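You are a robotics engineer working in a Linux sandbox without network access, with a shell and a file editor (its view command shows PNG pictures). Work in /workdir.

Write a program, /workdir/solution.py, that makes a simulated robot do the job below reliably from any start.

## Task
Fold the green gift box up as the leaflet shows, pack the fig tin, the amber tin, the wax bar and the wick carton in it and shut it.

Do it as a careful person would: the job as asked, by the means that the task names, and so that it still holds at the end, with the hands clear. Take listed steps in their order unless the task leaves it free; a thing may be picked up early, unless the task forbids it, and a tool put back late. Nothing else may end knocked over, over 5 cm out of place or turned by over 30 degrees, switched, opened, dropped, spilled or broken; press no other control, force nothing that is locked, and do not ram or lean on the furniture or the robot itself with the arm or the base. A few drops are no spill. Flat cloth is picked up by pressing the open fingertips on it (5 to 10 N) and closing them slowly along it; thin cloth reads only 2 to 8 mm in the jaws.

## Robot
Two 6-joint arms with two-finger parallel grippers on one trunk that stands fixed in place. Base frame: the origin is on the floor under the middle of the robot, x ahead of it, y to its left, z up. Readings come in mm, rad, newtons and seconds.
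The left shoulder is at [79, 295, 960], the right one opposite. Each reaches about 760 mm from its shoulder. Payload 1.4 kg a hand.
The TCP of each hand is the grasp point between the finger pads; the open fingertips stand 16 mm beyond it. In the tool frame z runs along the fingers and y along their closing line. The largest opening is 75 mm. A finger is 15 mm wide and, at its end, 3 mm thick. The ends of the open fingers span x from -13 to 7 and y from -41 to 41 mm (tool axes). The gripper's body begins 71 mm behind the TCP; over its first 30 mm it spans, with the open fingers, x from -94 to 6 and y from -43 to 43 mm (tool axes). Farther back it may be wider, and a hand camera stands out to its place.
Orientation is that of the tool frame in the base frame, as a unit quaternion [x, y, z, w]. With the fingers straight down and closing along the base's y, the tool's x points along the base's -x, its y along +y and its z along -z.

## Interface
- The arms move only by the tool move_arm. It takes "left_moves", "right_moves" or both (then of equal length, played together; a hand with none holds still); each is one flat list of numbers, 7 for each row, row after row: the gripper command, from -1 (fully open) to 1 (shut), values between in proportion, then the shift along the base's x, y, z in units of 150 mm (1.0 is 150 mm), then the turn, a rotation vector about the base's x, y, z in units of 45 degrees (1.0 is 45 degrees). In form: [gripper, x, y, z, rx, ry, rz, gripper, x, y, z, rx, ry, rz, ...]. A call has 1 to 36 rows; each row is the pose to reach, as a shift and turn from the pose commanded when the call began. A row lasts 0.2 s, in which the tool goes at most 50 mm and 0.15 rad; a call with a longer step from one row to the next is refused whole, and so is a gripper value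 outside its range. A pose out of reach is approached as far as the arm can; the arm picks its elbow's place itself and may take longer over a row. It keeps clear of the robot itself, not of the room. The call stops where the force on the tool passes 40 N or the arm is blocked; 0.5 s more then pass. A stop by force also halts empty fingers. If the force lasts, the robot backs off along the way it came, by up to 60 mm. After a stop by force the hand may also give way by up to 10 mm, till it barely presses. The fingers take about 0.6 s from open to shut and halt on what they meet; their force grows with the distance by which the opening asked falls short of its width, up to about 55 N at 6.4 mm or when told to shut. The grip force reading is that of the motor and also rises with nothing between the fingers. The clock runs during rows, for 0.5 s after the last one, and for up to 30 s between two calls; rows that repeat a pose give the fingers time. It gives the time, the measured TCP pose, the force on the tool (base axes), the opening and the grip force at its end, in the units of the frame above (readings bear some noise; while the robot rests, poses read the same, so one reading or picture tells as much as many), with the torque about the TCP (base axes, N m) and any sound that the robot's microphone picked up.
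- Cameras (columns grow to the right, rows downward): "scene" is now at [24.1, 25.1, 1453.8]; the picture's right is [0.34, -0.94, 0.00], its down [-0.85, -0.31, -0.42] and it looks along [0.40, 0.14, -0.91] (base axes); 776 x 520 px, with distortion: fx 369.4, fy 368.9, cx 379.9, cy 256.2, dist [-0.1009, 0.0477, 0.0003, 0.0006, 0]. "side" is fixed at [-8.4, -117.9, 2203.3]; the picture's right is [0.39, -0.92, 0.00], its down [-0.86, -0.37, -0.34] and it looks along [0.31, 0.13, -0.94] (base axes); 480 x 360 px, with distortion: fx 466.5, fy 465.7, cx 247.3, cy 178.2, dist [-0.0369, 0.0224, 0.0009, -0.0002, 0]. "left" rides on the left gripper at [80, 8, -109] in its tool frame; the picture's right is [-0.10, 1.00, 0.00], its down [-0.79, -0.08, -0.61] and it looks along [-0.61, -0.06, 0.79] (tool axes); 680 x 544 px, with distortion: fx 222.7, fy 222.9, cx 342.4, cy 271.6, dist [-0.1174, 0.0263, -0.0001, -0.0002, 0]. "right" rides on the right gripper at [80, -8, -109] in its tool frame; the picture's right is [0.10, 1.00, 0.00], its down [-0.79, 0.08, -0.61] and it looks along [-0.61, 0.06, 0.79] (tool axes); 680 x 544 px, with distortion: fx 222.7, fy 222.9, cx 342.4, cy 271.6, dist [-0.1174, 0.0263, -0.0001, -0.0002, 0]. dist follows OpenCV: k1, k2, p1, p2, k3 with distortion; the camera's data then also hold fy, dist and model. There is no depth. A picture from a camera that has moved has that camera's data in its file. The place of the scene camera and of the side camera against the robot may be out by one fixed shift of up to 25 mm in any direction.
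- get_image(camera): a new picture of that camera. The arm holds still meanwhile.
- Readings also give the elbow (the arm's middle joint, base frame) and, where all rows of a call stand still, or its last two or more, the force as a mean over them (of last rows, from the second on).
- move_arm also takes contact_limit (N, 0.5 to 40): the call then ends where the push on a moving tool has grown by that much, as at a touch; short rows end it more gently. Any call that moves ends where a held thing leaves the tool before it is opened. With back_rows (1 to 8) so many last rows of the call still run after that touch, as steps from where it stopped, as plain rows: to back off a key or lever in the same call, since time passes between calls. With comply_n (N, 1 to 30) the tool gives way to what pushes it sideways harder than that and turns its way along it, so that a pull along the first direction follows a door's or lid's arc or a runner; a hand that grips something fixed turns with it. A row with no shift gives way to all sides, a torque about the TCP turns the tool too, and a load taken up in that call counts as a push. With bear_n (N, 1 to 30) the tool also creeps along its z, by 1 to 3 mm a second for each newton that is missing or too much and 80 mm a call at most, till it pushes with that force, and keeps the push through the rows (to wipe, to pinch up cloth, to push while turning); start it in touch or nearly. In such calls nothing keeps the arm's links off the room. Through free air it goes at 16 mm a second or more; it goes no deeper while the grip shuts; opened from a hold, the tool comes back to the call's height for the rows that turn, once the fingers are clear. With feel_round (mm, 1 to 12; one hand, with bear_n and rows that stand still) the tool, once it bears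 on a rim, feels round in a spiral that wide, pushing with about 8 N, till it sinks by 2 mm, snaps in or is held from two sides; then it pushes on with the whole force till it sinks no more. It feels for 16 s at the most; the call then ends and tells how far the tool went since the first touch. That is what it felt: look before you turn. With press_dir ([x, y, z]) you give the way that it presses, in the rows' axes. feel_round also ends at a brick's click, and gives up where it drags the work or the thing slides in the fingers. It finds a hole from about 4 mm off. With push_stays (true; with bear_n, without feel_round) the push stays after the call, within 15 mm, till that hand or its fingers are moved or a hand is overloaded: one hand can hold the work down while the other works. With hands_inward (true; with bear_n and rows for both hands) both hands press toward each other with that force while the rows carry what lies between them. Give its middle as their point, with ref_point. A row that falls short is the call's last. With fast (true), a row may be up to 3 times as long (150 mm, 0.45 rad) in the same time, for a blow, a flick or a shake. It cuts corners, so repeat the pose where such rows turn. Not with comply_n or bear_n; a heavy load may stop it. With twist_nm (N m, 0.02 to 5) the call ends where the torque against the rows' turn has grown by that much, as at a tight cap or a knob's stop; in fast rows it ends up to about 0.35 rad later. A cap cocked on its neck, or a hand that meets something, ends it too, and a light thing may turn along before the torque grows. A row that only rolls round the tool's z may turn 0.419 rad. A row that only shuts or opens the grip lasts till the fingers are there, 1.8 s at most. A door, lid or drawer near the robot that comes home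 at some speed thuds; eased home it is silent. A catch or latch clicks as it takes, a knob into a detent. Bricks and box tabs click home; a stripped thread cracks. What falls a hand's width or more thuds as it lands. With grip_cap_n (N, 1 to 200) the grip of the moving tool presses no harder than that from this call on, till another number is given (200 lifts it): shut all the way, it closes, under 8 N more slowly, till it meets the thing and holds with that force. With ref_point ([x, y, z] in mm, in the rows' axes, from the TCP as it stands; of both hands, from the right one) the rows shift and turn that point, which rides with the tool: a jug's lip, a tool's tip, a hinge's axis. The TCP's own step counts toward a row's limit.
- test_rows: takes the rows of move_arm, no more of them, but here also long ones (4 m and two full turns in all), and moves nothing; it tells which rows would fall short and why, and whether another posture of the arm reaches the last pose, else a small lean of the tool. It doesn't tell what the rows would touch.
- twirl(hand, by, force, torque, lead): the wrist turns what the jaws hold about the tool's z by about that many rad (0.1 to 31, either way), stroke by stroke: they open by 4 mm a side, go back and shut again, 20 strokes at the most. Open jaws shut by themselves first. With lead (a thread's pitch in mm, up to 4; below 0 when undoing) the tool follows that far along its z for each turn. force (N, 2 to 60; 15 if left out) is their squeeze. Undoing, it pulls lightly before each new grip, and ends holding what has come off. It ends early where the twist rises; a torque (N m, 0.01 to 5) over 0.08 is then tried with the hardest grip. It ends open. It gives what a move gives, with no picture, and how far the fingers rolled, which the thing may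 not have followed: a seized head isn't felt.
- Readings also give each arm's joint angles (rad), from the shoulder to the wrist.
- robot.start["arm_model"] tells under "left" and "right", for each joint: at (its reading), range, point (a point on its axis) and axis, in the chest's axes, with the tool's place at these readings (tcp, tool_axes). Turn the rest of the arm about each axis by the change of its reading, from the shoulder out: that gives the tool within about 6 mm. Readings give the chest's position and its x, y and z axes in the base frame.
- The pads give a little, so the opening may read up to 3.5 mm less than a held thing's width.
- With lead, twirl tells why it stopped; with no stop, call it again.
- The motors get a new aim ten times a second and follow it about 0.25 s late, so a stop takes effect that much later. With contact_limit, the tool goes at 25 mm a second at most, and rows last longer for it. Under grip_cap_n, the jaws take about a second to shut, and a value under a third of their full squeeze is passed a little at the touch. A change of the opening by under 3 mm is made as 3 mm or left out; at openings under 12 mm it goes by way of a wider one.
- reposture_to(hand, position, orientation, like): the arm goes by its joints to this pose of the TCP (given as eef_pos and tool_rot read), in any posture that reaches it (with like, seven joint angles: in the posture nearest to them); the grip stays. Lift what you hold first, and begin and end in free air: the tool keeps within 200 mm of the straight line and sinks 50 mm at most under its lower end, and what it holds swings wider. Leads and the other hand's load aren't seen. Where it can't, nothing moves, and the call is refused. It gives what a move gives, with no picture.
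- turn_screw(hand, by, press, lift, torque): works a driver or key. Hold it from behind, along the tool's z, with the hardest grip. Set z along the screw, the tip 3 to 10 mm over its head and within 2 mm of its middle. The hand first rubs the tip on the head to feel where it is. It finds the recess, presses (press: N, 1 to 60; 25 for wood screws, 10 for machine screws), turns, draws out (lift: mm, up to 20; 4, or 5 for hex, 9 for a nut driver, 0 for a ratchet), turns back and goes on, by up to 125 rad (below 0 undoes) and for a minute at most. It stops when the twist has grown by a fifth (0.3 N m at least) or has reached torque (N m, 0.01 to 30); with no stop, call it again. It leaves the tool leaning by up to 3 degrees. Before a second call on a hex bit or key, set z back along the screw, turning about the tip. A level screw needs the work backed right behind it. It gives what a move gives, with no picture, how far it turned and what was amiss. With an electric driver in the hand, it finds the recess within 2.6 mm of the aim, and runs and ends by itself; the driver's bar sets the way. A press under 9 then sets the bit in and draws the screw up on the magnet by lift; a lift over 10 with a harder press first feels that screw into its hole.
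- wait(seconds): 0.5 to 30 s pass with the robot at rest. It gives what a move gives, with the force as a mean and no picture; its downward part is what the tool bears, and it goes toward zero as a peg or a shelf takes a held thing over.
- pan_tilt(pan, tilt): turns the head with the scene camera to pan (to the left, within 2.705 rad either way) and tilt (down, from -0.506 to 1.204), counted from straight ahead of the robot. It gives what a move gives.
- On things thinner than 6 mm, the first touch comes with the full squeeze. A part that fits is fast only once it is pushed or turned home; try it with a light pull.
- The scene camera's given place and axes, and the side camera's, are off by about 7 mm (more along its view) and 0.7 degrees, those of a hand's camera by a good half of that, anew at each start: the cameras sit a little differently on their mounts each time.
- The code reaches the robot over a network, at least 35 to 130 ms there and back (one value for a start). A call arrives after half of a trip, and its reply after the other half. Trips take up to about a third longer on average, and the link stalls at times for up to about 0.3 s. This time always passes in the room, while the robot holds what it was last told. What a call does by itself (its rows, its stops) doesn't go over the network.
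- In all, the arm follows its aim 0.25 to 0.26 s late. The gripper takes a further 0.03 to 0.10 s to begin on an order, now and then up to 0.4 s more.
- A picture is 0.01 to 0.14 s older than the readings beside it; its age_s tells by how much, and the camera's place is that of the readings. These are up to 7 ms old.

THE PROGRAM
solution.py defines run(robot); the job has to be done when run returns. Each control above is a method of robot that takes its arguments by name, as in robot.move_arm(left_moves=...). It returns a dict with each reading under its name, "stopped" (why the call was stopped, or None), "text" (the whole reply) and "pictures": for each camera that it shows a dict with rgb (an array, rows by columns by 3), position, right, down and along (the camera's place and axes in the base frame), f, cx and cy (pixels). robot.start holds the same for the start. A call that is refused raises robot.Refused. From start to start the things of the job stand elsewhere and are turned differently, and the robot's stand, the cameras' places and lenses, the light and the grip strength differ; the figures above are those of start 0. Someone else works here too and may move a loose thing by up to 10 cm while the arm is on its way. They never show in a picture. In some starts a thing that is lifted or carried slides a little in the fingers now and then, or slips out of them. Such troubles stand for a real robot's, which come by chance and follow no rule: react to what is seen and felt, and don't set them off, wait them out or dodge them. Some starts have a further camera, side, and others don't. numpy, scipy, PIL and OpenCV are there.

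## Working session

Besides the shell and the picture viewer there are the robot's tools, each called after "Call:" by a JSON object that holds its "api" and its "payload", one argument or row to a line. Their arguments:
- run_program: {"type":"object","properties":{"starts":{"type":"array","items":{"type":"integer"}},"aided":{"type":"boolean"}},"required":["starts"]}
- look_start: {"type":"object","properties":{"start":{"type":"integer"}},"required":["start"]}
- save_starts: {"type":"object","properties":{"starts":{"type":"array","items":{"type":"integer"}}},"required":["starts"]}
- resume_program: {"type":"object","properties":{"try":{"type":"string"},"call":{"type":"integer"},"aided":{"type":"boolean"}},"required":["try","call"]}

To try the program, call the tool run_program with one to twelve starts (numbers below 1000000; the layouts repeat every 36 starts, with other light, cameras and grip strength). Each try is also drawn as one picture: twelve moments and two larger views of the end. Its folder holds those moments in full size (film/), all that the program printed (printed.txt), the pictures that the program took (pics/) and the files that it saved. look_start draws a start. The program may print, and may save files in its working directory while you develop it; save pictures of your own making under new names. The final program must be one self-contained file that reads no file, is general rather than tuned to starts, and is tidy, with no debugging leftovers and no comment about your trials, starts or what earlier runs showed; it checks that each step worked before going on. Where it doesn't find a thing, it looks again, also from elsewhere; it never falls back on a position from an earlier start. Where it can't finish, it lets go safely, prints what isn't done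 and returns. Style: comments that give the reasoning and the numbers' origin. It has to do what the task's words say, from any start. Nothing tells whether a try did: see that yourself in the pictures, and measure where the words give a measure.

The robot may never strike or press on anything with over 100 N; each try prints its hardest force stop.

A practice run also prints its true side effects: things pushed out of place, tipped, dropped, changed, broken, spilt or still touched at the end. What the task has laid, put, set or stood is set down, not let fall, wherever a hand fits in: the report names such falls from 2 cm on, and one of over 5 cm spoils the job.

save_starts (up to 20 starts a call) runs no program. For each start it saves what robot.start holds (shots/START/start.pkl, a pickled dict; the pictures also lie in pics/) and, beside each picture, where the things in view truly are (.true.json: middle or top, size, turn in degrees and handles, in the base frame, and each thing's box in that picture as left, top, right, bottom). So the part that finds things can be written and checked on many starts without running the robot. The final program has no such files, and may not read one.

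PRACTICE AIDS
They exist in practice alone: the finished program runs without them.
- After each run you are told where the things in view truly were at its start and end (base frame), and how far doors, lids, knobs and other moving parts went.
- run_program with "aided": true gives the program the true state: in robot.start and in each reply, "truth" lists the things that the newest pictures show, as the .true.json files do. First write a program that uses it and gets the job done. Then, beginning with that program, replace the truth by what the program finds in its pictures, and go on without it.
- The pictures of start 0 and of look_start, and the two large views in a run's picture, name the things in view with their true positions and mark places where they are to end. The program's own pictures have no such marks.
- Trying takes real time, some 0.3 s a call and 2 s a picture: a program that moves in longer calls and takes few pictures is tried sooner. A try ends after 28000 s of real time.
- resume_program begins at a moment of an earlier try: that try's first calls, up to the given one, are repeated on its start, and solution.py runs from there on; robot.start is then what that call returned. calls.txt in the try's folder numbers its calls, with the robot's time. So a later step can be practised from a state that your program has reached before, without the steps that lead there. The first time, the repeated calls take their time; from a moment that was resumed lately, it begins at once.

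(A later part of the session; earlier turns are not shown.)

```bash
cd /workdir; ls; ls new tmp runs; cat mk.sh; wc -l new/*.py
```

```text
L
mk.sh
new
pics
runs
shots
solution.py
src
start0
tmp
new:
a_geo.py
b_vis.py
c_rig.py
d_steps.py
dev.py

runs:
003_start3
004_start13
005_start13
006_start13
007_start13
008_start13
009_start13
010_start13
011_start13
012_start13
013_start13
014_start13
015_start13
016_start13
017_start13
018_start13
019_start13
020_start13
021_start13
022_start13
023_start13
024_start13
025_start13
026_start13
027_start13
028_start13
029_start13
030_start13
031_start13

tmp:
a.png
an.py
b.png
e.py
e_park.py
fcal.py
geo.py
guard.py
kin0.py
lay.py
lib.py
log.txt
m.py
mont.py
mont0.png
mont1.png
mont2.png
outline.py
true.pkl
cd /workdir/new; cat a_geo.py b_vis.py c_rig.py d_*.py dev.py ../tmp/e.py > /workdir/solution.py
  231 new/a_geo.py
  201 new/b_vis.py
  203 new/c_rig.py
  127 new/d_steps.py
   69 new/dev.py
  831 total
```

```bash
cd /workdir; cat new/a_geo.py new/b_vis.py
```

```text
import cv2
import numpy as np
from scipy.spatial.transform import Rotation

# Lengths are in mm, forces in N, the folds' and the tool's angles in degrees, joints in rad.
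HANDS = ("left", "right")
OTHER = {"left": "right", "right": "left"}
SIDE = {"left": 1, "right": -1}
X, Y, Z = np.eye(3)
TABLE = 740.0                    # height of the table top
DOWN = np.diag([-1.0, 1, -1])    # tool axes with the fingers straight down, closing along y
TIP = (1.5, 0, 16)               # middle of the fingers' ends in the tool frame


class Unfinished(Exception):
    """A step that cannot be got done."""


def turned(vector):
    """Matrix of a rotation vector (rad)."""
    return cv2.Rodrigues(np.array(vector, float))[0]


def turn_of(matrix):
    """Rotation vector (rad) of a matrix."""
    return Rotation.from_matrix(matrix).as_rotvec()


def rx(degrees):
    return turned(np.radians(degrees) * X)


def ry(degrees):
    return turned(np.radians(degrees) * Y)


def rz(degrees):
    return turned(np.radians(degrees) * Z)


def heading(degrees):
    return rz(degrees)[:, 0]


def wrap(degrees, period=360):
    return (degrees + period / 2) % period - period / 2


def lean(azimuth, tilt, yaw=0):
    """Attitude of a hand that is turned by yaw and whose fingers point tilt off plumb toward azimuth."""
    return turned(np.radians(tilt) * heading(azimuth - 90)) @ rz(yaw)


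def ruler(degrees):
    """Cosine and sine of an angle."""
    return heading(degrees)[:2]


# ---------------------------------------------------------------- arms

# Link lengths and joint ranges are those of robot.start["arm_model"]; the left arm mirrors the right.
SHOULDER = np.array([60, -300, 960.0])
WRIST_TO_TCP = np.array([44, 0, 166.3])
UPPER_ARM, FOREARM = 264.0, np.array([245, 0, 60.0])
TOOL_AT_ZERO = np.array([[0, 0, 1], [0, 1, 0], [-1, 0, 0.0]])
MIRROR = np.diag([1.0, -1, 1])
JOINT_LOW = np.array([-2.583, -1.536, 0.035, -1.536, 0.035, -2.059])
JOINT_HIGH = np.array([3.019, 2.059, 3.054, 1.536, 3.107, 2.059])


def chain(hand, q):
    """TCP, tool axes, a point on each joint's axis and these axes."""
    A = turned(q[0] * Z)
    pitch = q[1] + q[2] - np.pi / 2
    shoulder = SHOULDER + 20 * A[:, 0]
    elbow = shoulder + A @ turned(q[1] * Y)[:, 2] * UPPER_ARM
    wrist = elbow + A @ turned(pitch * Y) @ FOREARM
    B = A @ turned((pitch + q[3]) * Y)
    knuckle = wrist + 74 * B[:, 0]
    R = B @ turned((np.pi / 2 - q[4]) * Z) @ turned(q[5] * X) @ TOOL_AT_ZERO
    p = knuckle + R @ WRIST_TO_TCP
    points = np.array([SHOULDER, shoulder, elbow, wrist, knuckle, knuckle])
    axes = np.array([Z, A[:, 1], A[:, 1], A[:, 1], -B[:, 2], R[:, 2]])
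    if hand == "left":
        return MIRROR @ p, MIRROR @ R @ MIRROR, points @ MIRROR, -axes @ MIRROR
    return p, R, points, axes


def forward(hand, q):
    return chain(hand, q)[:2]


def inverse(hand, p, R):
    """Joint angles for a pose of the TCP, or None where the arm is too short."""
    if hand == "left":
        p, R = MIRROR @ p, MIRROR @ R @ MIRROR
    w = p - R @ WRIST_TO_TCP - SHOULDER
    q1 = np.arctan2(w[1], w[0])
    A = turned(q1 * Z)
    z = A.T @ R[:, 2]
    q5 = np.pi / 2 - np.arcsin(np.clip(z[1], -1, 1))
    pitch = np.arctan2(-z[2], z[0])
    pitch += 2 * np.pi * (pitch < -np.pi / 2)
    M = (A @ turned(pitch * Y) @ turned((np.pi / 2 - q5) * Z)).T @ R @ TOOL_AT_ZERO.T
    out, up = np.hypot(w[0], w[1]) - 20 - 74 * np.cos(pitch), w[2] + 74 * np.sin(pitch)
    span, fore = np.hypot(out, up), np.linalg.norm(FOREARM)
    c = (UPPER_ARM ** 2 + fore ** 2 - span ** 2) / (2 * UPPER_ARM * fore)
    if abs(c) > 1:
        return None
    q2 = np.arctan2(out, up) - np.arccos((UPPER_ARM ** 2 + span ** 2 - fore ** 2) / (2 * UPPER_ARM * span))
    q3 = np.pi - np.arccos(c) + np.arctan2(FOREARM[2], FOREARM[0])
    return np.array([q1, q2, q3, pitch - (q2 + q3 - np.pi / 2), q5, np.arctan2(M[2, 1], M[1, 1])])


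# Corners of the gripper's racks and body, of its camera and of the wrist, in the tool frame.
HULL = np.array([(x, y, z) for xs, half, zs in (((-80, 6), 50, (-55, -71)), ((-94, 6), 43, (-71, -101)),
                                                ((65, 95), 22, (-95, -125)), ((-74, -14), 30, (-166, -200)))
                 for x in xs for y in (-half, half) for z in zs], float)


def room(p, R):
    """How far (mm) the hand stays off the table and off the plate that the arms stand on, of which
    the robot keeps clear by itself: that is all below z = 865 and behind x = 165."""
    x, _, z = (p + HULL @ R.T).T
    return min(np.maximum(x - 165, z - 865).min(), z.min() - TABLE)


def leeway(hand, p, R):
    """How far (rad) the nearest joint is from its end at a pose; below zero it is out of reach."""
    q = inverse(hand, p, R)
    return -9.0 if q is None else min((q - JOINT_LOW).min(), (JOINT_HIGH - q).min())


# ---------------------------------------------------------------- the blank

# The box's frame: origin on the table under the middle of the floor, u toward the lid, v to the
# left, z up. The outlines are measured on the flat blank.
CARD = 1.5
HALF_U, HALF_V, WALL = 65.5, 86.2, 48.6


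def panel(parent, pivot, axis, outline, flip=1):
    outline = np.array(outline, float)[::flip] * [1, flip]
    return parent, np.array([pivot[0], flip * pivot[1], 0.0]), np.array([flip * axis[0], axis[1], 0.0]), outline


def strip(u0, u1, half0, half1):
    return [(u0, -half0), (u1, -half1), (u1, half1), (u0, half0)]


# name: the panel that it hangs on, a point of the crease, the axis that folds it inward, outline
PANELS = {
    "floor": panel(None, (0, 0), (0, 0), strip(-HALF_U, HALF_U, HALF_V, HALF_V)),
    "front wall": panel("floor", (-HALF_U, 0), (0, 1), strip(-114.1, -HALF_U, HALF_V, HALF_V)),
    "wall top": panel("front wall", (-114.1, 0), (0, 1), strip(-120, -114.1, 84, 84)),
    "inner wall": panel("wall top", (-120, 0), (0, 1), [
        (-165.8, -81.2), (-120, -84), (-120, 84), (-165.8, 81.2), (-165.8, 65), (-168, 63), (-168, 31),
        (-165.8, 29), (-165.8, -29), (-168, -31), (-168, -63), (-165.8, -65)]),
    "back wall": panel("floor", (HALF_U, 0), (0, -1), strip(HALF_U, 114, 84.5, 84.5)),
    "lid": panel("back wall", (114, 0), (0, -1), strip(114, 237.2, 82.1, 82.1)),
    "flap": panel("lid", (237.2, 0), (0, -1), strip(237.2, 277.3, 77, 65.5)),
}
for _hand, _flip in SIDE.items():
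    PANELS[_hand + " side"] = panel("floor", (0, HALF_V), (1, 0), [
        (-62.7, HALF_V), (62.7, HALF_V), (62.7, 135.1), (-62.7, 135.1)], _flip)
    PANELS[_hand + " front ear"] = panel(_hand + " side", (-62.7, 0), (0, 1), [
        (-121, 90), (-62.7, 90), (-62.7, 133.5), (-103.5, 133.5), (-121, 124.2)], _flip)
    PANELS[_hand + " back ear"] = panel(_hand + " side", (62.7, 0), (0, -1), [
        (62.7, 90), (117, 90), (117, 124.2), (99.5, 133.4), (62.7, 133.4)], _flip)
    PANELS[_hand + " wing"] = panel("lid", (0, 82.1), (1, 0), [
        (120.5, 82.1), (231.4, 82.1), (215.3, 122.7), (167, 122.7), (150, 115.5), (137, 106.3), (125.5, 93)], _flip)
FOLDS = list(PANELS)[1:]


def frames(folds):
    """For each panel, the turn and shift that take its flat outline to its place in the box's frame."""
    out = {"floor": (np.eye(3), CARD / 2 * Z)}
    for name in FOLDS:
        parent, pivot, axis, _ = PANELS[name]
        (R0, t0), R = out[parent], turned(np.radians(folds.get(name, 0)) * axis)
        out[name] = R0 @ R, R0 @ (pivot - R @ pivot) + t0
    return out


def hangs_on(name, fold):
    return name is not None and (name == fold or hangs_on(PANELS[name][0], fold))


def within(outline, points):
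    a, b = outline, np.roll(outline, -1, 0)
    x, y = points[:, :1], points[:, 1:2]
    with np.errstate(all="ignore"):
        crossed = ((a[:, 1] > y) != (b[:, 1] > y)) & (x < (b - a)[:, 0] * (y - a[:, 1]) / (b - a)[:, 1] + a[:, 0])
    return crossed.sum(1) % 2 == 1


def sample_rims(step=4.0):
    """Points along all outlines: their panel, place, direction, and whether the card is cut there."""
    rows = []
    for name, (*_, outline) in PANELS.items():
        for a, b in zip(outline, np.roll(outline, -1, 0)):
            length = np.linalg.norm(b - a)
            n = int((length - 3) / step)
            rows += [(name, (*a + (b - a) * (1.5 + (i + 0.5) * (length - 3) / n) / length, 0), (*(b - a) / length, 0))
                     for i in range(n)]
    names, points, along = (np.array(column) for column in zip(*rows))
    beyond = points + 0.2 * np.cross(along, Z)
    creased = np.zeros(len(names), bool)
    for name, (parent, *_, outline) in PANELS.items():
        joined = [n for n in PANELS if n == parent or PANELS[n][0] == name]
        creased |= np.isin(names, joined) & within(outline, beyond)
    return names, points, along, ~creased


RIM_PANEL, RIM_POINT, RIM_ALONG, RIM_CUT = sample_rims()


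def sight_lines(placed, eye, points, own=None):
    """Whether the rays from the eye through the points meet card: before the point, and anywhere."""
    rays = points - eye
    before, anywhere = np.zeros((2, len(points)), bool)
    for name, (R, t) in placed.items():
        e, d = (eye - t) @ R, rays @ R
        with np.errstate(all="ignore"):
            s = -e[2] / d[:, 2]
        met = within(PANELS[name][3], e + d * s[:, None]) & (s > 0) & (own != name)
        anywhere |= met
        before |= met & ((1 - s) * np.linalg.norm(rays, axis=1) > 2)
    return before, anywhere


# ---------------------------------------------------------------- pictures

class View:
    """A picture with its lens and the camera's pose (axes R: right, down, along; place t)."""

    def __init__(self, picture):
        self.focal = np.array([picture["f"], picture["fy"]])
        self.centre = np.array([picture["cx"], picture["cy"]])
        self.dist = np.array(picture["dist"], float)
        self.R = np.array([picture["right"], picture["down"], picture["along"]], float).T
        self.t = np.array(picture["position"], float)
        # The bright greys (table top, walls) give the colour cast, which is taken out.
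        rgb = picture["rgb"].astype(np.float32)
        some = rgb[::4, ::4].reshape(-1, 3)
        level = some.mean(1) + 1
        grey = (level > np.percentile(level, 60)) & (some.max(1) < 245) & (np.ptp(some, axis=1) < 0.3 * level)
        cast = np.median(some[grey] / level[grey, None], axis=0) if grey.sum() > 50 else np.ones(3, np.float32)
        self.rgb = cv2.GaussianBlur(rgb / cast, (0, 0), 0.7)

    def project(self, points):
        c = (points - self.t) @ self.R
        x, y = (c[..., i] / np.maximum(c[..., 2], 1e-3) for i in (0, 1))
        k1, k2, p1, p2, k3 = self.dist
        r2 = np.minimum(x * x + y * y, 9)
        s = 1 + r2 * (k1 + r2 * (k2 + r2 * k3))
        return self.centre + self.focal * np.stack([x * s + 2 * p1 * x * y + p2 * (r2 + 2 * x * x),
                                                    y * s + 2 * p2 * x * y + p1 * (r2 + 2 * y * y)], -1)

    def shows(self, points, border=4):
        px, rays = self.project(points), points - self.t
        ahead = rays @ self.R[:, 2] > 0.4 * np.linalg.norm(rays, axis=-1)
        return ahead & (px > border).all(-1) & (px < np.array(self.rgb.shape[1::-1]) - 1 - border).all(-1)

    def colours(self, px):
        px = px.astype(np.float32)
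        return cv2.remap(self.rgb, px[..., 0], px[..., 1], cv2.INTER_LINEAR, borderMode=cv2.BORDER_REPLICATE)

    def gradient(self, points):
        """Pixels of the points, and how these move with them (points x 2 x 3)."""
        px = self.project(points)
        return px, np.stack([(self.project(points + 0.1 * e) - px) / 0.1 for e in np.eye(3)], -1)


def peak(score, strength, offsets, least):
    """Along each profile: whether there is a peak, and its place to a fraction of a pixel."""
    j = score.argmax(1)
    i = np.arange(len(j))
    found = (score[i, j] > least) & (j > 0) & (j < len(offsets) - 1)
    j = np.clip(j, 1, len(offsets) - 2)
    a, b, c = strength[i, j - 1], strength[i, j], strength[i, j + 1]
    return found, offsets[j] + 0.5 * np.clip(0.5 * (a - c) / np.minimum(a - 2 * b + c, -1e-6), -1, 1)


def rim_points(placed, flat, names):
    out = np.zeros_like(flat)
    for name in set(names):
        R, t = placed[name]
        out[names == name] = flat[names == name] @ R.T + t
    return out


def visible_rims(view, folds):
    """The rim points that the view should show, either as the end of the green against the table or
    as the thin brown line of the cut card: their numbers, flat places, normals in the picture, kinds."""
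    placed = frames(folds)
    points = rim_points(placed, RIM_POINT, RIM_PANEL)
    along, outward, face = (rim_points(placed, RIM_POINT + d, RIM_PANEL) - points
                            for d in (RIM_ALONG, np.cross(RIM_ALONG, Z), Z))
    _, G = view.gradient(points)
    normal = np.einsum("nij,nj->ni", G, along)[:, ::-1] * [1, -1]
    normal /= np.linalg.norm(normal, axis=1, keepdims=True) + 1e-9
    g = np.einsum("ni,nij->nj", normal, G)
    scale = (g * outward).sum(1)
    normal *= np.sign(scale)[:, None]
    scale, to_eye = np.abs(scale), view.t - points
    clear = view.shows(points) & ~sight_lines(placed, view.t, points, RIM_PANEL)[0]
    step = clear & (scale > 0.15 * np.linalg.norm(g, axis=1))
    for px in (1.5, 3.5):
        step &= ~sight_lines(placed, view.t, points + outward * (px / np.maximum(scale, 0.05))[:, None])[1]
    width = CARD * np.abs((g * face).sum(1)) * RIM_CUT * ((to_eye * outward).sum(1) > 0)
    line = clear & (width > 0.5) & (points[:, 2] > 12) & (~step | (width > 1.5))
    k = np.flatnonzero(step | line)
    flat = RIM_POINT + np.outer(np.sign((to_eye * face).sum(1)) * ~line * CARD / 2, Z)
    return k, flat[k], normal[k], line[k]


def find_rims(view, px, normal, line, reach):
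    """Searches across each rim point, by its reach in pixels: whether the rim is there, and where."""
    s = np.arange(-np.ceil(reach.max()) - 4, np.ceil(reach.max()) + 4.1, 0.5)
    r, g, b = np.moveaxis(view.colours(px[:, None] + normal[:, None] * s[:, None]), -1, 0)
    offsets = s[6:-6]
    near = np.exp(-0.5 * (offsets / reach[:, None]) ** 2) * (np.abs(offsets) <= reach[:, None] + 1)

    def at(a, *shifts):
        return sum(a[:, 6 + i:a.shape[1] - 6 + i] for i in shifts) / len(shifts)

    green, level = (g - r) / (g + r + 10), (r + g + b) / 3
    inner, outer = (-6, -5, -4), (4, 5, 6)
    fall = 2 * (at(g - r, -2, -1) - at(g - r, 1, 2)) / (at(level, *inner) + 10)
    # The card's green is about 0.3 on this scale, the grey table 0; the dark hands are no background.
    edge = (at(green, *inner) > 0.14) & (at(green, *outer) < 0.09) & (at(level, *outer) > 1.15 * at(level, *inner))
    brown = r - (g + b) / 2
    ridge = (at(brown, -1, 0, 1) - np.maximum(at(brown, -6, -5), at(brown, 5, 6))) / (at(level, 0) + 20)
    line = line[:, None]
    return peak(np.where(line, 0.7 * ridge, fall * edge) * near, np.where(line, at(brown, -1, 0, 1) / 50, fall), offsets, 0.05)


def fit_blank(view, doubt, folds, loose):
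    """Fits the blank's rims to a view whose pose is given in the box's frame.

    doubt is the covariance of that pose (mm, rad); loose tells the standard deviation of each fold
    that is to be measured. Returns the pose's correction and new covariance, the folds with their
    standard deviations, and for each rim point in view its panel and whether it fits.
    """
    R0, t0, start = view.R, view.t, dict(folds)
    prior = np.diag(np.r_[np.zeros(6), np.radians(list(loose.values())) ** 2])
    prior[:6, :6] = doubt
    x, weight = np.zeros(len(prior)), np.linalg.inv(prior)

    def place():
        view.R, view.t = turned(x[3:6]) @ R0, t0 + x[:3]
        return {**start, **{name: start[name] + np.degrees(a) for name, a in zip(loose, x[6:])}}

    def linearise(k, flat, normal):
        placed = frames(place())
        points = rim_points(placed, flat, RIM_PANEL[k])
        px, G = view.gradient(points)
        g = np.einsum("ni,nij->nj", normal, G)
        columns = [-g, np.cross(g, points - view.t)]
        for name in loose:
            (R, t), (_, pivot, axis, _) = placed[name], PANELS[name]
            moved = np.isin(RIM_PANEL[k], [n for n in PANELS if hangs_on(n, name)])
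            columns.append((np.cross(R @ axis, points - R @ pivot - t) * g).sum(1) * moved)
        return px, np.column_stack(columns)

    for narrow in (1, 0.5, 0.25, 0.1, 0.03):
        k, flat, normal, line = visible_rims(view, place())
        if len(k) < 10:
            return None
        px, J = linearise(k, flat, normal)
        spread = narrow * np.sqrt(np.einsum("ni,ij,nj->n", J, prior, J))
        found, offset = find_rims(view, px, normal, line, np.minimum(2.2 * spread + 2.5, 45))
        seen = px + normal * offset[:, None]
        for soft in (1, 0.6, 0.4, 0.3):
            px, J = linearise(k, flat, normal)
            miss = ((seen - px) * normal).sum(1)
            # Neighbouring points err alike, so each counts as a quarter; far misses count little.
            tolerance = np.maximum(0.7, 1.5 * soft * spread)
            w = found / (tolerance ** 2 + miss ** 2) / 4
            posterior = np.linalg.inv(weight + (J.T * w) @ J)
            x += posterior @ (J.T @ (w * miss) - weight @ x)
    sd = dict(zip(loose, np.degrees(np.sqrt(np.diag(posterior)[6:]))))
    return x[:6], posterior[:6, :6], place(), sd, RIM_PANEL[k], found & (np.abs(miss) < 1.2)


def finger_rims():
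    """Points on the outlines of the open fingers as a hand's camera sees them: place, direction, outside."""
    back = [(6, 41.4, 11.6), (6, 42.4, 6.6), (6, 43.2, 1.6), (6, 44.1, -3.4), (6, 44.9, -8.4), (6, 46.4, -13.4),
            (6, 50.6, -23.4), (6, 54.8, -33.4)]
    pad = [(-7.1, 37.5, 11.5), (-11.3, 37.5, 6.7), (-15.7, 37.5, 2.1), (-19.3, 37.5, -3.3), (-26, 37.5, -14.6),
           (-33.1, 37.5, -25.5)]
    end = [(6, 38.4, 15.9), (6, 39.6, 15.9)]
    rows = np.array([(a + s * (b - a), (b - a) / np.linalg.norm(b - a), outside)
                     for line, outside in ((back, Y), (pad, Z - X), (end, Z))
                     for a, b in zip(np.array(line), np.array(line[1:])) for s in (1 / 6, 1 / 2, 5 / 6)])
    return np.moveaxis(np.concatenate([rows, rows * [1, -1, 1]]), 1, 0)


def fit_mount(view, R0, t0):
    """The pose of a hand's camera in the tool frame, from the open fingers in its picture."""
    points, along, outside = finger_rims()

    def project(x, p=points):
        view.R, view.t = turned(np.radians(x[3:])) @ R0, t0 + x[:3]
        return view.project(p)

    x = np.zeros(6)
    px = project(x)
    normal = (project(x, points + along) - px)[:, ::-1] * [1, -1]
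    normal *= (np.sign((normal * (project(x, points + outside) - px)).sum(1)) / np.linalg.norm(normal, axis=1))[:, None]
    tries = np.array([(a, b, s) for a in np.arange(-18, 19, 1.5) for b in np.arange(-21, 22, 1.5)
                      for s in np.arange(0.92, 1.09, 0.02)])
    tries = px.mean(0) + (px - px.mean(0)) * tries[:, 2, None, None] + tries[:, None, :2]
    rise = np.log((view.colours(tries + 1.5 * normal)[..., 1] + 15) / (view.colours(tries - 1.5 * normal)[..., 1] + 15))
    px = tries[np.clip(rise, -0.1, 0.3).sum(1).argmax()]
    weight = np.diag(np.repeat([3, 0.3], 3) ** -2.0)
    for reach in (3, 2, 2):
        s = np.arange(-reach - 1, reach + 1.1, 0.5)
        level = view.colours(px[:, None] + normal[:, None] * s[:, None])[..., 1] + 15
        rise = (level[:, 4:] - level[:, :-4]) / level.mean(1, keepdims=True)
        found, offset = peak(rise, rise, s[2:-2], 0.1)
        seen = px + normal * offset[:, None]
        for soft in (3, 1, 0.5, 0.5):
            miss = ((seen - project(x)) * normal).sum(1)
            J = np.stack([((project(x + 0.01 * e) - project(x)) * normal).sum(1) / 0.01 for e in np.eye(6)], 1)
            w = 2 * found / (1 + (miss / soft) ** 2)
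            x += np.linalg.solve(weight + (J.T * w) @ J, J.T @ (w * miss) - weight @ x)
        px = project(x)
    return view.R, view.t, np.mean(found & (np.abs(miss) < 1))
```

```bash
cd /workdir; cat new/c_rig.py new/d_steps.py
```

```text
# ---------------------------------------------------------------- the robot

# Measured on the arms: how far each joint trails its command (rad), and its stiffness (N m/rad).
FRICTION = np.array([0.005, 0.012, 0.008, 0.007, 0.006, 0.007])
STIFFNESS = np.array([80, 80, 80, 20, 20, 10.0])

# One Kalman filter holds all that the readings do not tell: each arm's fixed joint errors, a
# smaller part of them that only holds near the posture of the last look, the scene camera's error
# (mm, rad) and the box's pose (mm, rad).
FIXED = {"left": slice(0, 6), "right": slice(6, 12)}
LOCAL = {"left": slice(12, 18), "right": slice(18, 24)}
SCENE, BOX = slice(24, 30), slice(30, 36)
FIXED_SD = np.radians([1, 1, 1, 2.5, 2.5, 2.5])
LOCAL_SD = np.radians([0.15, 0.15, 0.2, 0.3, 0.3, 0.3])
SCENE_SD = np.repeat([15, np.radians(1)], 3)
VIEW_SD = np.repeat([0.4, np.radians(0.15)], 3)


class Blocked(Exception):
    """A move that ended early, by force or for lack of reach."""


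class Rig:
    """Moves the hands to true poses, given in the box's frame, and keeps track of the box."""

    def __init__(self, robot):
        self.robot = robot
        self.x = np.zeros(36)
        self.P = np.diag(np.r_[FIXED_SD, FIXED_SD, LOCAL_SD, LOCAL_SD, SCENE_SD, np.zeros(6)] ** 2)
        self.folds = dict.fromkeys(FOLDS, 0.0)
        self.read(robot.start)
        self.looked_at = dict(self.q)
        self.sent, self.aim, self.slack, self.mount = {}, {}, {}, {}
        for hand in HANDS:
            self.settle(hand, 75)

    def read(self, reply):
        self.reply = reply
        self.q = {hand: np.delete(np.array(reply[hand + "_joint angles"]), 2) for hand in HANDS}

    def reading(self, hand):
        return np.array(self.reply[hand + "_eef_pos"]), Rotation.from_quat(self.reply[hand + "_tool_rot"]).as_matrix()

    def opening(self, hand):
        return self.reply[hand + "_grip_width"]

    def force(self, hand):
        return np.array(self.reply.get(hand + "_mean force", self.reply[hand + "_ft_force"])) @ self.box()[0]

    def settle(self, hand, width):
        """Takes the hand's measured pose as the commanded one, as the robot does after a stop."""
        self.sent[hand] = self.reading(hand)
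        self.aim[hand] = (*self.pose(hand), width, np.zeros(6))
        self.slack[hand] = np.zeros(6)

    # ---- what is known

    def nearness(self, hand, q):
        return np.exp(-np.sum((q - self.looked_at[hand]) ** 2) / 1.5)

    def error(self, hand, q, x):
        return x[FIXED[hand]] + self.nearness(hand, q) * x[LOCAL[hand]]

    def pose(self, hand, x=None):
        """The true pose of a TCP in the base frame."""
        return forward(hand, self.q[hand] + self.error(hand, self.q[hand], self.x if x is None else x))

    def box(self, x=None):
        b = (self.x if x is None else x)[BOX]
        return turned([b[3], b[4], 0]) @ turned(b[5] * Z), b[:3] + TABLE * Z

    def where(self, hand, point=TIP):
        """A point of the tool in the box's frame."""
        (p, R), (B, origin) = self.pose(hand), self.box()
        return (p + R @ point - origin) @ B

    def attitude(self, hand):
        return self.box()[0].T @ self.aim[hand][1] @ DOWN

    def unsure(self, shift, turn):
        """Allows for the box having slid by about so many mm and degrees."""
        self.P[BOX, BOX] += np.diag([shift, shift, 0, 0, 0, np.radians(turn)]) ** 2

    def camera(self, name, view, x=None):
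        """The true axes and place of a camera in the base frame."""
        x = self.x if x is None else x
        if name == "scene":
            return turned(x[SCENE][3:]) @ view.given[0], view.given[1] + x[SCENE][:3]
        (p, R), (Rm, tm) = self.pose(name, x), self.mount[name]
        return R @ Rm, p + R @ tm

    def picture(self, name):
        view = View(self.robot.get_image(camera=name)["pictures"][name])
        view.given = view.R, view.t
        return view

    def look(self, name, loose=None, view=None):
        """Measures the box in a picture. Returns each rim point's panel and whether it was found."""
        view = view or self.picture(name)
        errors = {hand: self.error(hand, self.q[hand], self.x) for hand in HANDS}
        if name in HANDS:
            keep, part = self.nearness(name, self.q[name]), LOCAL[name]
            self.x[part] *= keep
            self.P[part] *= keep
            self.P[:, part] *= keep
            self.P[part, part] += np.diag((1 - keep ** 2) * LOCAL_SD ** 2)
            self.looked_at[name] = self.q[name]

        def relative(x):
            (R, t), (B, origin) = self.camera(name, view, x), self.box(x)
            return B.T @ R, (t - origin) @ B

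        def change(x):
            R, t = relative(x)
            return np.r_[t - t0, turn_of(R @ R0.T)]

        view.R, view.t = R0, t0 = relative(self.x)
        H = np.stack([change(self.x + 1e-4 * e) / 1e-4 for e in np.eye(len(self.x))], 1)
        doubt = H @ self.P @ H.T + np.diag(VIEW_SD ** 2)
        fit = fit_blank(view, doubt, self.folds, loose or {})
        self.last = view, fit
        if fit is None or fit[5].sum() < 25:
            return None
        correction, left_over, folds, sd = fit[:4]
        gain = self.P @ H.T @ np.linalg.inv(doubt)
        x0 = self.x
        for _ in range(3):
            self.x = self.x + gain @ (correction - change(self.x) + H @ (self.x - x0)) - (self.x - x0)
        self.P = self.P - gain @ (doubt - left_over) @ gain.T
        self.P = (self.P + self.P.T) / 2
        self.folds = folds
        for hand, (p, R, *rest) in self.aim.items():
            q = inverse(hand, p, R) + self.error(hand, self.q[hand], self.x) - errors[hand]
            self.aim[hand] = (*forward(hand, q), *rest)
        return fit

    # ---- moving

    def at(self, place, attitude, width=None, point=TIP, push=(0, 0, 0)):
        """A waypoint: a point of the tool at a place in the box's frame, pushing there with a force."""
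        B, origin = self.box()
        R, force = B @ attitude @ DOWN, B @ push
        return origin + B @ place - R @ point, R, width, np.r_[force, np.cross(R @ point, force) / 1000]

    def sample(self, ways, step, turn):
        """Cuts the hands' ways into rows that keep in time with each other."""
        rows, last = {hand: [] for hand in ways}, {hand: self.aim[hand] for hand in ways}
        for k in range(max(map(len, ways.values()))):
            legs, n = {}, 1
            for hand, way in ways.items():
                a, (p, R, width, wrench) = last[hand], way[min(k, len(way) - 1)]
                last[hand] = b = p, R, a[2] if width is None else width, wrench
                legs[hand] = a, b, turn_of(R @ a[1].T)
                n = max(n, np.linalg.norm(p - a[0]) / step,
                        np.linalg.norm(legs[hand][2]) / turn + np.linalg.norm((wrench - a[3])[:3]) / 8)
            for hand, (a, b, r) in legs.items():
                rows[hand] += [(a[0] + (b[0] - a[0]) * f, turned(r * f) @ a[1], a[2] + (b[2] - a[2]) * f, a[3] + (b[3] - a[3]) * f)
                               for f in np.linspace(0, 1, int(np.ceil(n - 1e-6)) + 1)[1:]]
        return rows

    def commands(self, hand, rows):
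        """The poses to command so that the soft arm gets to the rows' poses and pushes as asked."""
        def joints(p, R, _, wrench):
            q = inverse(hand, p, R)
            if q is None:
                raise Blocked(f"the {hand} arm is too short")
            _, _, points, axes = chain(hand, q)
            return q + (np.cross(axes, (p - points) / 1000) @ wrench[:3] + axes @ wrench[3:]) / STIFFNESS

        before, out = joints(*self.aim[hand]), []
        for row in rows:
            q = joints(*row)
            self.slack[hand] = np.clip(self.slack[hand] + 3 * (q - before), -FRICTION, FRICTION)
            before = q
            out.append((*forward(hand, q - self.error(hand, q, self.x) + self.slack[hand]), 1 - row[2] / 37.5))
        return out

    def move(self, ways, step=30, turn=0.11, rest=1, **options):
        """Leads each hand through its waypoints, by at most step mm and turn rad a row."""
        rows = {hand: r + r[-1:] * rest for hand, r in self.sample(ways, step, turn).items()}
        commands = {hand: self.commands(hand, r) for hand, r in rows.items()}
        for first in range(0, len(next(iter(rows.values()))), 36):
            moves = {hand + "_moves": [float(v) for p, R, grip in c[first:first + 36] for v in (
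                np.clip(grip, -1, 1), *(p - self.sent[hand][0]) / 150, *turn_of(R @ self.sent[hand][1].T) / (np.pi / 4))]
                for hand, c in commands.items()}
            self.read(self.robot.move_arm(**moves, **options))
            for hand in ways:
                self.sent[hand], self.aim[hand] = commands[hand][first:first + 36][-1][:2], rows[hand][first:first + 36][-1]
            short = [hand for hand in ways if f"{hand} hand out of reach" in self.reply["text"]]
            if self.reply["stopped"] or short:
                for hand in ways:
                    self.settle(hand, self.aim[hand][2])
                raise Blocked(self.reply["stopped"] or f"the {short[0]} arm falls short")

    def jump(self, hand, waypoint):
        """Goes through free air by the joints; this also makes the commanded pose exactly known."""
        q = inverse(hand, *waypoint[:2])
        p, R = forward(hand, q - self.error(hand, q, self.x))
        self.read(self.robot.reposture_to(hand=hand, position=p.tolist(), orientation=Rotation.from_matrix(R).as_quat().tolist()))
        self.settle(hand, self.aim[hand][2])
        self.sent[hand], self.aim[hand] = (p, R), (*waypoint[:2], *self.aim[hand][2:])


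class Hand:
    """One hand of the rig. Its ways are written for the left hand and mirrored for the right."""

    def __init__(self, rig, name):
        self.rig, self.name = rig, name
        self.M = np.diag([1.0, SIDE[name], 1])

    def at(self, place, attitude, width=None, point=TIP, push=(0, 0, 0)):
        M = self.M
        return self.rig.at(M @ place, M @ attitude @ M, width, M @ point, M @ push)

    def go(self, *way, **options):
        self.rig.move({self.name: way}, **options)

    def where(self, point=TIP):
        return self.M @ self.rig.where(self.name, self.M @ point)

    def attitude(self):
        return self.M @ self.rig.attitude(self.name) @ self.M

    def look(self, loose=None):
        return self.rig.look(self.name, loose)

    def grip(self, width):
        """The next move starts with this order to the fingers."""
        p, R, _, wrench = self.rig.aim[self.name]
        self.rig.aim[self.name] = p, R, width, wrench

    def rise(self, height=75):
        (u, v, z), R = self.where(), self.attitude()
        return [self.at((u, v, z), R), self.at((u, v, max(z, height)), R)]

    def park(self):
        self.go(*self.rise(), self.at((0, 200, 95), rx(-20)))


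def down(force):
    return 0, 0, -force


def hold(hand, u, v, attitude=rx(-20), force=14):
    hand.go(*hand.rise(), hand.at((u, v, 75), attitude, 0), hand.at((u, v, 14), attitude))
    hand.go(hand.at((u, v, 0), attitude), hand.at((u, v, 0), attitude, push=down(force)), step=8)


def pry(hand, edge=135.1, force=24, cap=12, tilt=26):
    def outer(width):
        return 1.5, width / 2, 16

    inner, R = (1.5, -31.5, 16), rx(-2)
    hand.go(hand.at((0, edge + 6, 40), R, 75, outer(75)), hand.at((0, edge + 6, 10), R, 75, outer(75)), step=15)
    hand.look()
    v = edge - 34.6
    hand.go(hand.at((0, v + 1, 0), R), hand.at((0, v + 1, 0), R, push=down(7)),
            *(hand.at((0, v, 0), R, w, push=down(f)) for w, f in ((70, 7), (65, 7), (65, 7), (65, force))), step=8, rest=0)
    hand.grip(0)
    v -= 32.5
    hand.go(*(hand.at((0, v, 0), rx(a), 0, inner, down(force)) for a in (3, tilt)), rest=3, grip_cap_n=cap)
    hand.grip(75)
    hand.go(hand.at((0, v, 0), rx(tilt), 75, inner), hand.at((0, v, 50), rx(10), 75, inner), grip_cap_n=200)


def sweep_side(hand):
    rig, name, R = hand.rig, hand.name + " side", rx(-38)

    def arc(angle, radius, point, normal=0, radial=0):
        return hand.at(HALF_V * Y + rx(angle) @ (0, radius, 0), R, 0, point, rx(angle) @ (0, -radial, normal))

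    hand.go(hand.at((0, 150, 25), R, 0), hand.at((0, 146, 7), R), step=15)
    hand.look({name: 8})
    start = rig.folds[name]
    v = 133 - 24 * np.sin(np.radians(start))
    hand.go(hand.at((0, 142, 1), R), hand.at((0, v, 1), R), hand.at((0, v, 1), R, push=(0, -3, 0)), step=5)
    hand.go(*(arc(a, 49, (1.5, -4.5, 6), 4, 2.5) for a in np.arange(start + 3, 56, 8)), step=8)
    hand.go(*(arc(a, 38, (1.5, -3, 16), 4) for a in (65, 75, 90, 105, 120, 134)), step=10, rest=20)
    hand.go(*(arc(a, 38, TIP) for a in range(125, 44, -20)), step=15)


def sweep_ear(hand, end, peak=155):
    """end is -1 for the front ear and 1 for the back ear."""
    def arc(angle, off=4, force=0):
        tilt = np.interp(angle, (0, 90, 150), (25, 15, 5))
        R = lean(-70, tilt, -120) if end < 0 else lean(-90, tilt)
        c, s = ruler(angle)
        normal = np.array([end * s, c, 0])
        return np.array([end * (62.7 + 42 * c), 89 - 42 * s, 22]) + off * normal, R, 0, TIP, -force * normal

    (u, v, z), R = arc(0, 24)[:2]
    hand.go(*hand.rise(), hand.at((u, v, 80), R, 0), hand.at((u, v, z), R), step=20)
    hand.go(*(hand.at(*arc(a, 4, 2.5)) for a in np.linspace(10, peak, 15)), step=10, rest=5)
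    hand.go(*(hand.at(*arc(a, 8)) for a in range(peak, 49, -20)), step=15)


def on(name, u, v, off=0, **folds):
    """The place of a point of the flat blank, off mm outside its panel, and the panel's inward normal."""
    R, t = frames({k.replace("_", " "): a for k, a in folds.items()})[name]
    return R @ (u, v, -off) + t, R[:, 2]


def pinch_side(hand, u=5, depth=28):
    rig, name = hand.rig, hand.name + " side"
    angle = rig.folds[name]
    R = rx(angle - 90)
    top = HALF_V * Y + u * X + rx(angle) @ (0, WALL, 0)
    hand.go(*hand.rise(), hand.at(top + R @ (0, 0, 30), R, 40))
    hand.go(hand.at(top + R @ (0, 0, -depth), R), step=15)
    hand.grip(0)
    hand.go(hand.at(top + R @ (0, 0, -depth), R), rest=3)


def carry(hand, x, y, yaw, lift=0, pitch=0):
    """Waypoint that puts the pinched box at a place in the base frame."""
    rig = hand.rig
    B, origin = rig.box()
    p, R = rig.aim[hand.name][:2]
    M = rz(yaw) @ ry(pitch) @ B.T
    return np.array([x, y, origin[2] + lift]) + M @ (p - origin), M @ R, None, np.zeros(6)


def shifted(waypoint, by=(0, 0, 0), push=(0, 0, 0)):
    return waypoint[0] + by, waypoint[1], waypoint[2], np.r_[push, 0, 0, 0]


def over(rig, x, y, z, yaw, width=None, tilt=20):
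    """A waypoint in the base frame for taking a thing: yaw is the way in which the hand leans."""
    R = lean(yaw, tilt, yaw) @ DOWN
    return np.array([x, y, rig.box()[1][2] + z]) - R @ TIP, R, width, np.zeros(6)
```

```bash
cd /workdir; cat new/dev.py; cat tmp/e.py; cat tmp/lib.py
```

```text
import pickle, glob
LOG=open('log.txt','w')
def log(*a): print(*a,file=LOG,flush=True)
np.set_printoptions(linewidth=200,formatter={'float':lambda x:'%.0f'%x})
def f1(v,n=1): return '['+' '.join('%.*f'%(n,x) for x in v)+']'
def short(n): return ''.join(w[0] for w in n.split())
LONG={short(n):n for n in FOLDS}; LONG.update(lf='flap',llw='left wing',rlw='right wing')
def draw(view,folds,sc=1):
    im=cv2.resize(np.clip(view.rgb*min(2.2,150/np.percentile(view.rgb,75)),0,255).astype(np.uint8),None,fx=sc,fy=sc,interpolation=cv2.INTER_CUBIC)
    for n,(Rn,tn) in frames(folds).items():
        poly=PANELS[n][3]; pts=np.vstack([np.linspace(a,b,8) for a,b in zip(poly,np.roll(poly,-1,0))])
        uv=np.clip((view.project(np.c_[pts,0*pts[:,0]]@Rn.T+tn)+.5)*sc-.5,-5000,5000)
        cv2.polylines(im,[(uv*16).astype(np.int32)],True,(255,0,255),1,cv2.LINE_AA,4)
    return im
class Tap:
    def __init__(s,robot): s.r=robot; s.start=robot.start; s.Refused=robot.Refused; s.truth={}; s.n=0; s.take(robot.start)
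    def take(s,r):
        t=r.get('truth') or []
        for t in t.get('things',[]) if isinstance(t,dict) else t: s.truth[t['name']]=t
    def __getattr__(s,k):
        def f(**kw):
            r=getattr(s.r,k)(**kw); s.n+=1; s.take(r); return r
        return f
class DevRig(Rig):
    quiet=False; cheat=False
    def load(s,run,name):
        d=pickle.load(open(sorted(glob.glob(f'/workdir/runs/{run}*/state_{name}.pkl'))[0],'rb')); tr=s.robot.truth
        s.robot.n=d.pop('_n'); s.robot.truth=d.pop('_truth'); s.robot.truth.update(tr); s.__dict__.update(d)
    def save(s,name):
        d={k:v for k,v in s.__dict__.items() if k not in ('robot','reply','last','q')}; d['_n']=s.robot.n; d['_truth']=s.robot.truth
        pickle.dump(d,open(f'state_{name}.pkl','wb')); log('SAVED',name,'at call',s.robot.n)
    def tfolds(s):
        return {n[15:].replace('lid ','') :t['now'] for n,t in s.robot.truth.items() if n.startswith('green') and 'now' in t}
    def angles(s):
        now={short(n):a for n,a in s.tfolds().items()}; old=s.__dict__.setdefault('told',{}); b=s.robot.truth.get('green gift box')
        out=['%s=%.0f'%(n,a) for n,a in sorted(now.items()) if abs(a-old.get(n,0))>1.4]; old.update({n:a for n,a in now.items() if abs(a-old.get(n,0))>1.4})
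        if b:
            c=np.r_[b['centre'],wrap(b['yaw']+90),b['tilt']]
            if np.abs(c-old.get('box',0)).max()>1.1: out.append('BOX'+str(c)); old['box']=c
        return ' '.join(out)
    def tbox(s):
        b=s.robot.truth.get('green gift box')
        if not b: return ''
        B,o=s.box(); return 'box %s %.1f off %s %.1f%s'%(o[:2],np.degrees(s.x[35]),f1(o+.75*Z-b['centre']),wrap(np.degrees(s.x[35])-b['yaw']-90),' tilt %s'%b['tilt'] if b['tilt'] else '')
    def look(s,name,loose=None,view=None):
        if s.cheat: s.folds.update(s.tfolds())
        p0=s.where(name) if name in HANDS else 0
        fit=Rig.look(s,name,loose,view); v,f=s.last
        pickle.dump((name,v.R,v.t,s.folds,s.tfolds(),s.q,s.x,s.robot.truth.get('green gift box')),open('look_%03d.pkl'%s.robot.n,'wb'))
        tf=s.tfolds()
        log('   look',s.robot.n,name,'FAILED' if fit is None else '','%d/%d'%(f[5].sum(),len(f[5])) if f else '','moved '+f1(s.where(name)-p0) if name in HANDS else '',s.tbox(),
            ' '.join('%s=%.0f~%.0f(%.0f)'%(short(n),f[2][n],f[3][n],tf.get(n,np.nan)) for n in loose or ()) if f else '')
        return fit
    def move(s,ways,note='',pt=TIP,**kw):
        B,o=s.box(); rows=s.sample(ways,kw.get('step',30),kw.get('turn',.11))
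        for h in rows:
            m=min(leeway(h,*r[:2]) for r in rows[h])
            if m<0.04: log('LIMIT',h,round(m,2))
        try: Rig.move(s,ways,**kw)
        finally:
            r=s.reply
            extra=[l[:170].replace('hand out of reach, approached as far as the arm can','SHORT') for l in r['text'].split('\n') if not l.startswith(('t:','left_','right_','chest','head','left joints','right joints'))]
            for h in rows:
                p,R=rows[h][-1][:2]
                if not s.quiet or extra or note: log(s.robot.n,note,h[0],(p+R@pt-o)@B,'is',s.where(h,pt),'F',s.force(h),'w%.1f g%.0f'%(s.opening(h),r[h+'_grip_force']),extra or '',s.angles())
def start(robot,state=None):
    r=DevRig(Tap(robot))
    if state: r.load(*state)
    return r
def run(robot):
    r=start(robot,('030','pinched')); r.cheat=True; L,R=Hand(r,'left'),Hand(r,'right'); r.quiet=False
    base=r.aim['right']; p0=R.where(); R0=R.attitude(); piv=HALF_V*Y
    S=rx(-45)
    L.go(L.at((-98,130,60),S,0),L.at((-98,110,5),S)); L.look()
    R.go(R.at(piv+rx(-10)@(p0-piv)+32*Z,rx(-10)@R0),note='lift')
    L.go(L.at((-98,72,5),S),step=10); r.picture('left')
    def edge(a):
        p,n=on('front wall',-100,72,5,front_wall=a); return L.at(p,S,0,TIP,4*n)
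    r.move({'right':[shifted(base),shifted(base,push=down(10))],'left':[edge(20),edge(35)]},step=10)
    L.go(*[edge(a) for a in (50,65,80,92)],step=10,rest=3); r.picture('left'); assert r.tfolds()['front wall']>70
    L.go(L.at((-100,72,15),S),L.at((-110,110,15),S),step=15)
    T=lambda t:lean(0,t,-90); A=lambda w:(1.5,w/2,16); V=25
    L.go(L.at((-150,130,90),T(30)),L.at((-155,V,62),T(35))); r.picture('left'); r.save('wall')
    def arc(a,phi,t,w=0,off=2.5):
        p,n=on('inner wall',-150,V,off,front_wall=a,wall_top=phi/2,inner_wall=phi/2)
        if w is None: w=(p[0]+HALF_U+1)/np.cos(np.radians(t))
        return L.at(p,T(t),w,A(w),2.5*n)
    L.go(*[arc(a,0,40,w) for a,w in ((50,0),(60,10),(70,25),(80,40),(90,55))],step=15,pt=A(55)); r.picture('left')
    L.go(*[arc(90,p,42,55) for p in (15,30,45)],step=10,pt=A(55))
    L.go(*[arc(90,p,42,w) for p,w in ((60,55),(75,52),(90,None))],step=10,pt=A(50)); r.picture('left'); r.picture('scene')
    L.go(*[arc(90,p,t,None) for p,t in ((105,40),(120,36),(135,30))],step=10,pt=A(34))
    L.go(*[arc(90,p,t,None) for p,t in ((150,18),(165,5))],step=10,pt=A(15))
    L.grip(0); L.go(L.at((-62.5,V,18),T(0),0),rest=4,grip_cap_n=25); r.picture('left')
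    L.grip(40); L.go(L.at((-62.5,V,18),T(0)),rest=3,grip_cap_n=200); L.go(*L.rise(90)); r.picture('left'); r.save('front'); r.picture('scene')
import os,sys,json,glob,pickle; sys.path.insert(0,'/workdir/tmp'); os.chdir('/workdir/tmp')
for _f in ['a_geo','b_vis','c_rig']+sorted(os.path.basename(f)[:-3] for f in glob.glob('/workdir/new/d_*.py'))+['dev']: exec(open(f'/workdir/new/{_f}.py').read())
os.chdir('/workdir'); LOG=sys.stdout
from geo import load,truth,loadpic
def rundir(n): return sorted(glob.glob(f'/workdir/runs/{n}*'))[-1]
def looks(n):
    d=rundir(n); pics=[f for f in sorted(glob.glob(d+'/pics/*.png')) if '/000_' not in f]
    for f,p in zip(sorted(glob.glob(d+'/look_*.pkl')),pics):
        L=pickle.load(open(f,'rb')); assert L[0] in p,(f,p)
        v=View(loadpic(p)); v.given=v.R,v.t; v.R,v.t=L[1:3]
        yield (int(f[-7:-4]),v)+L
```

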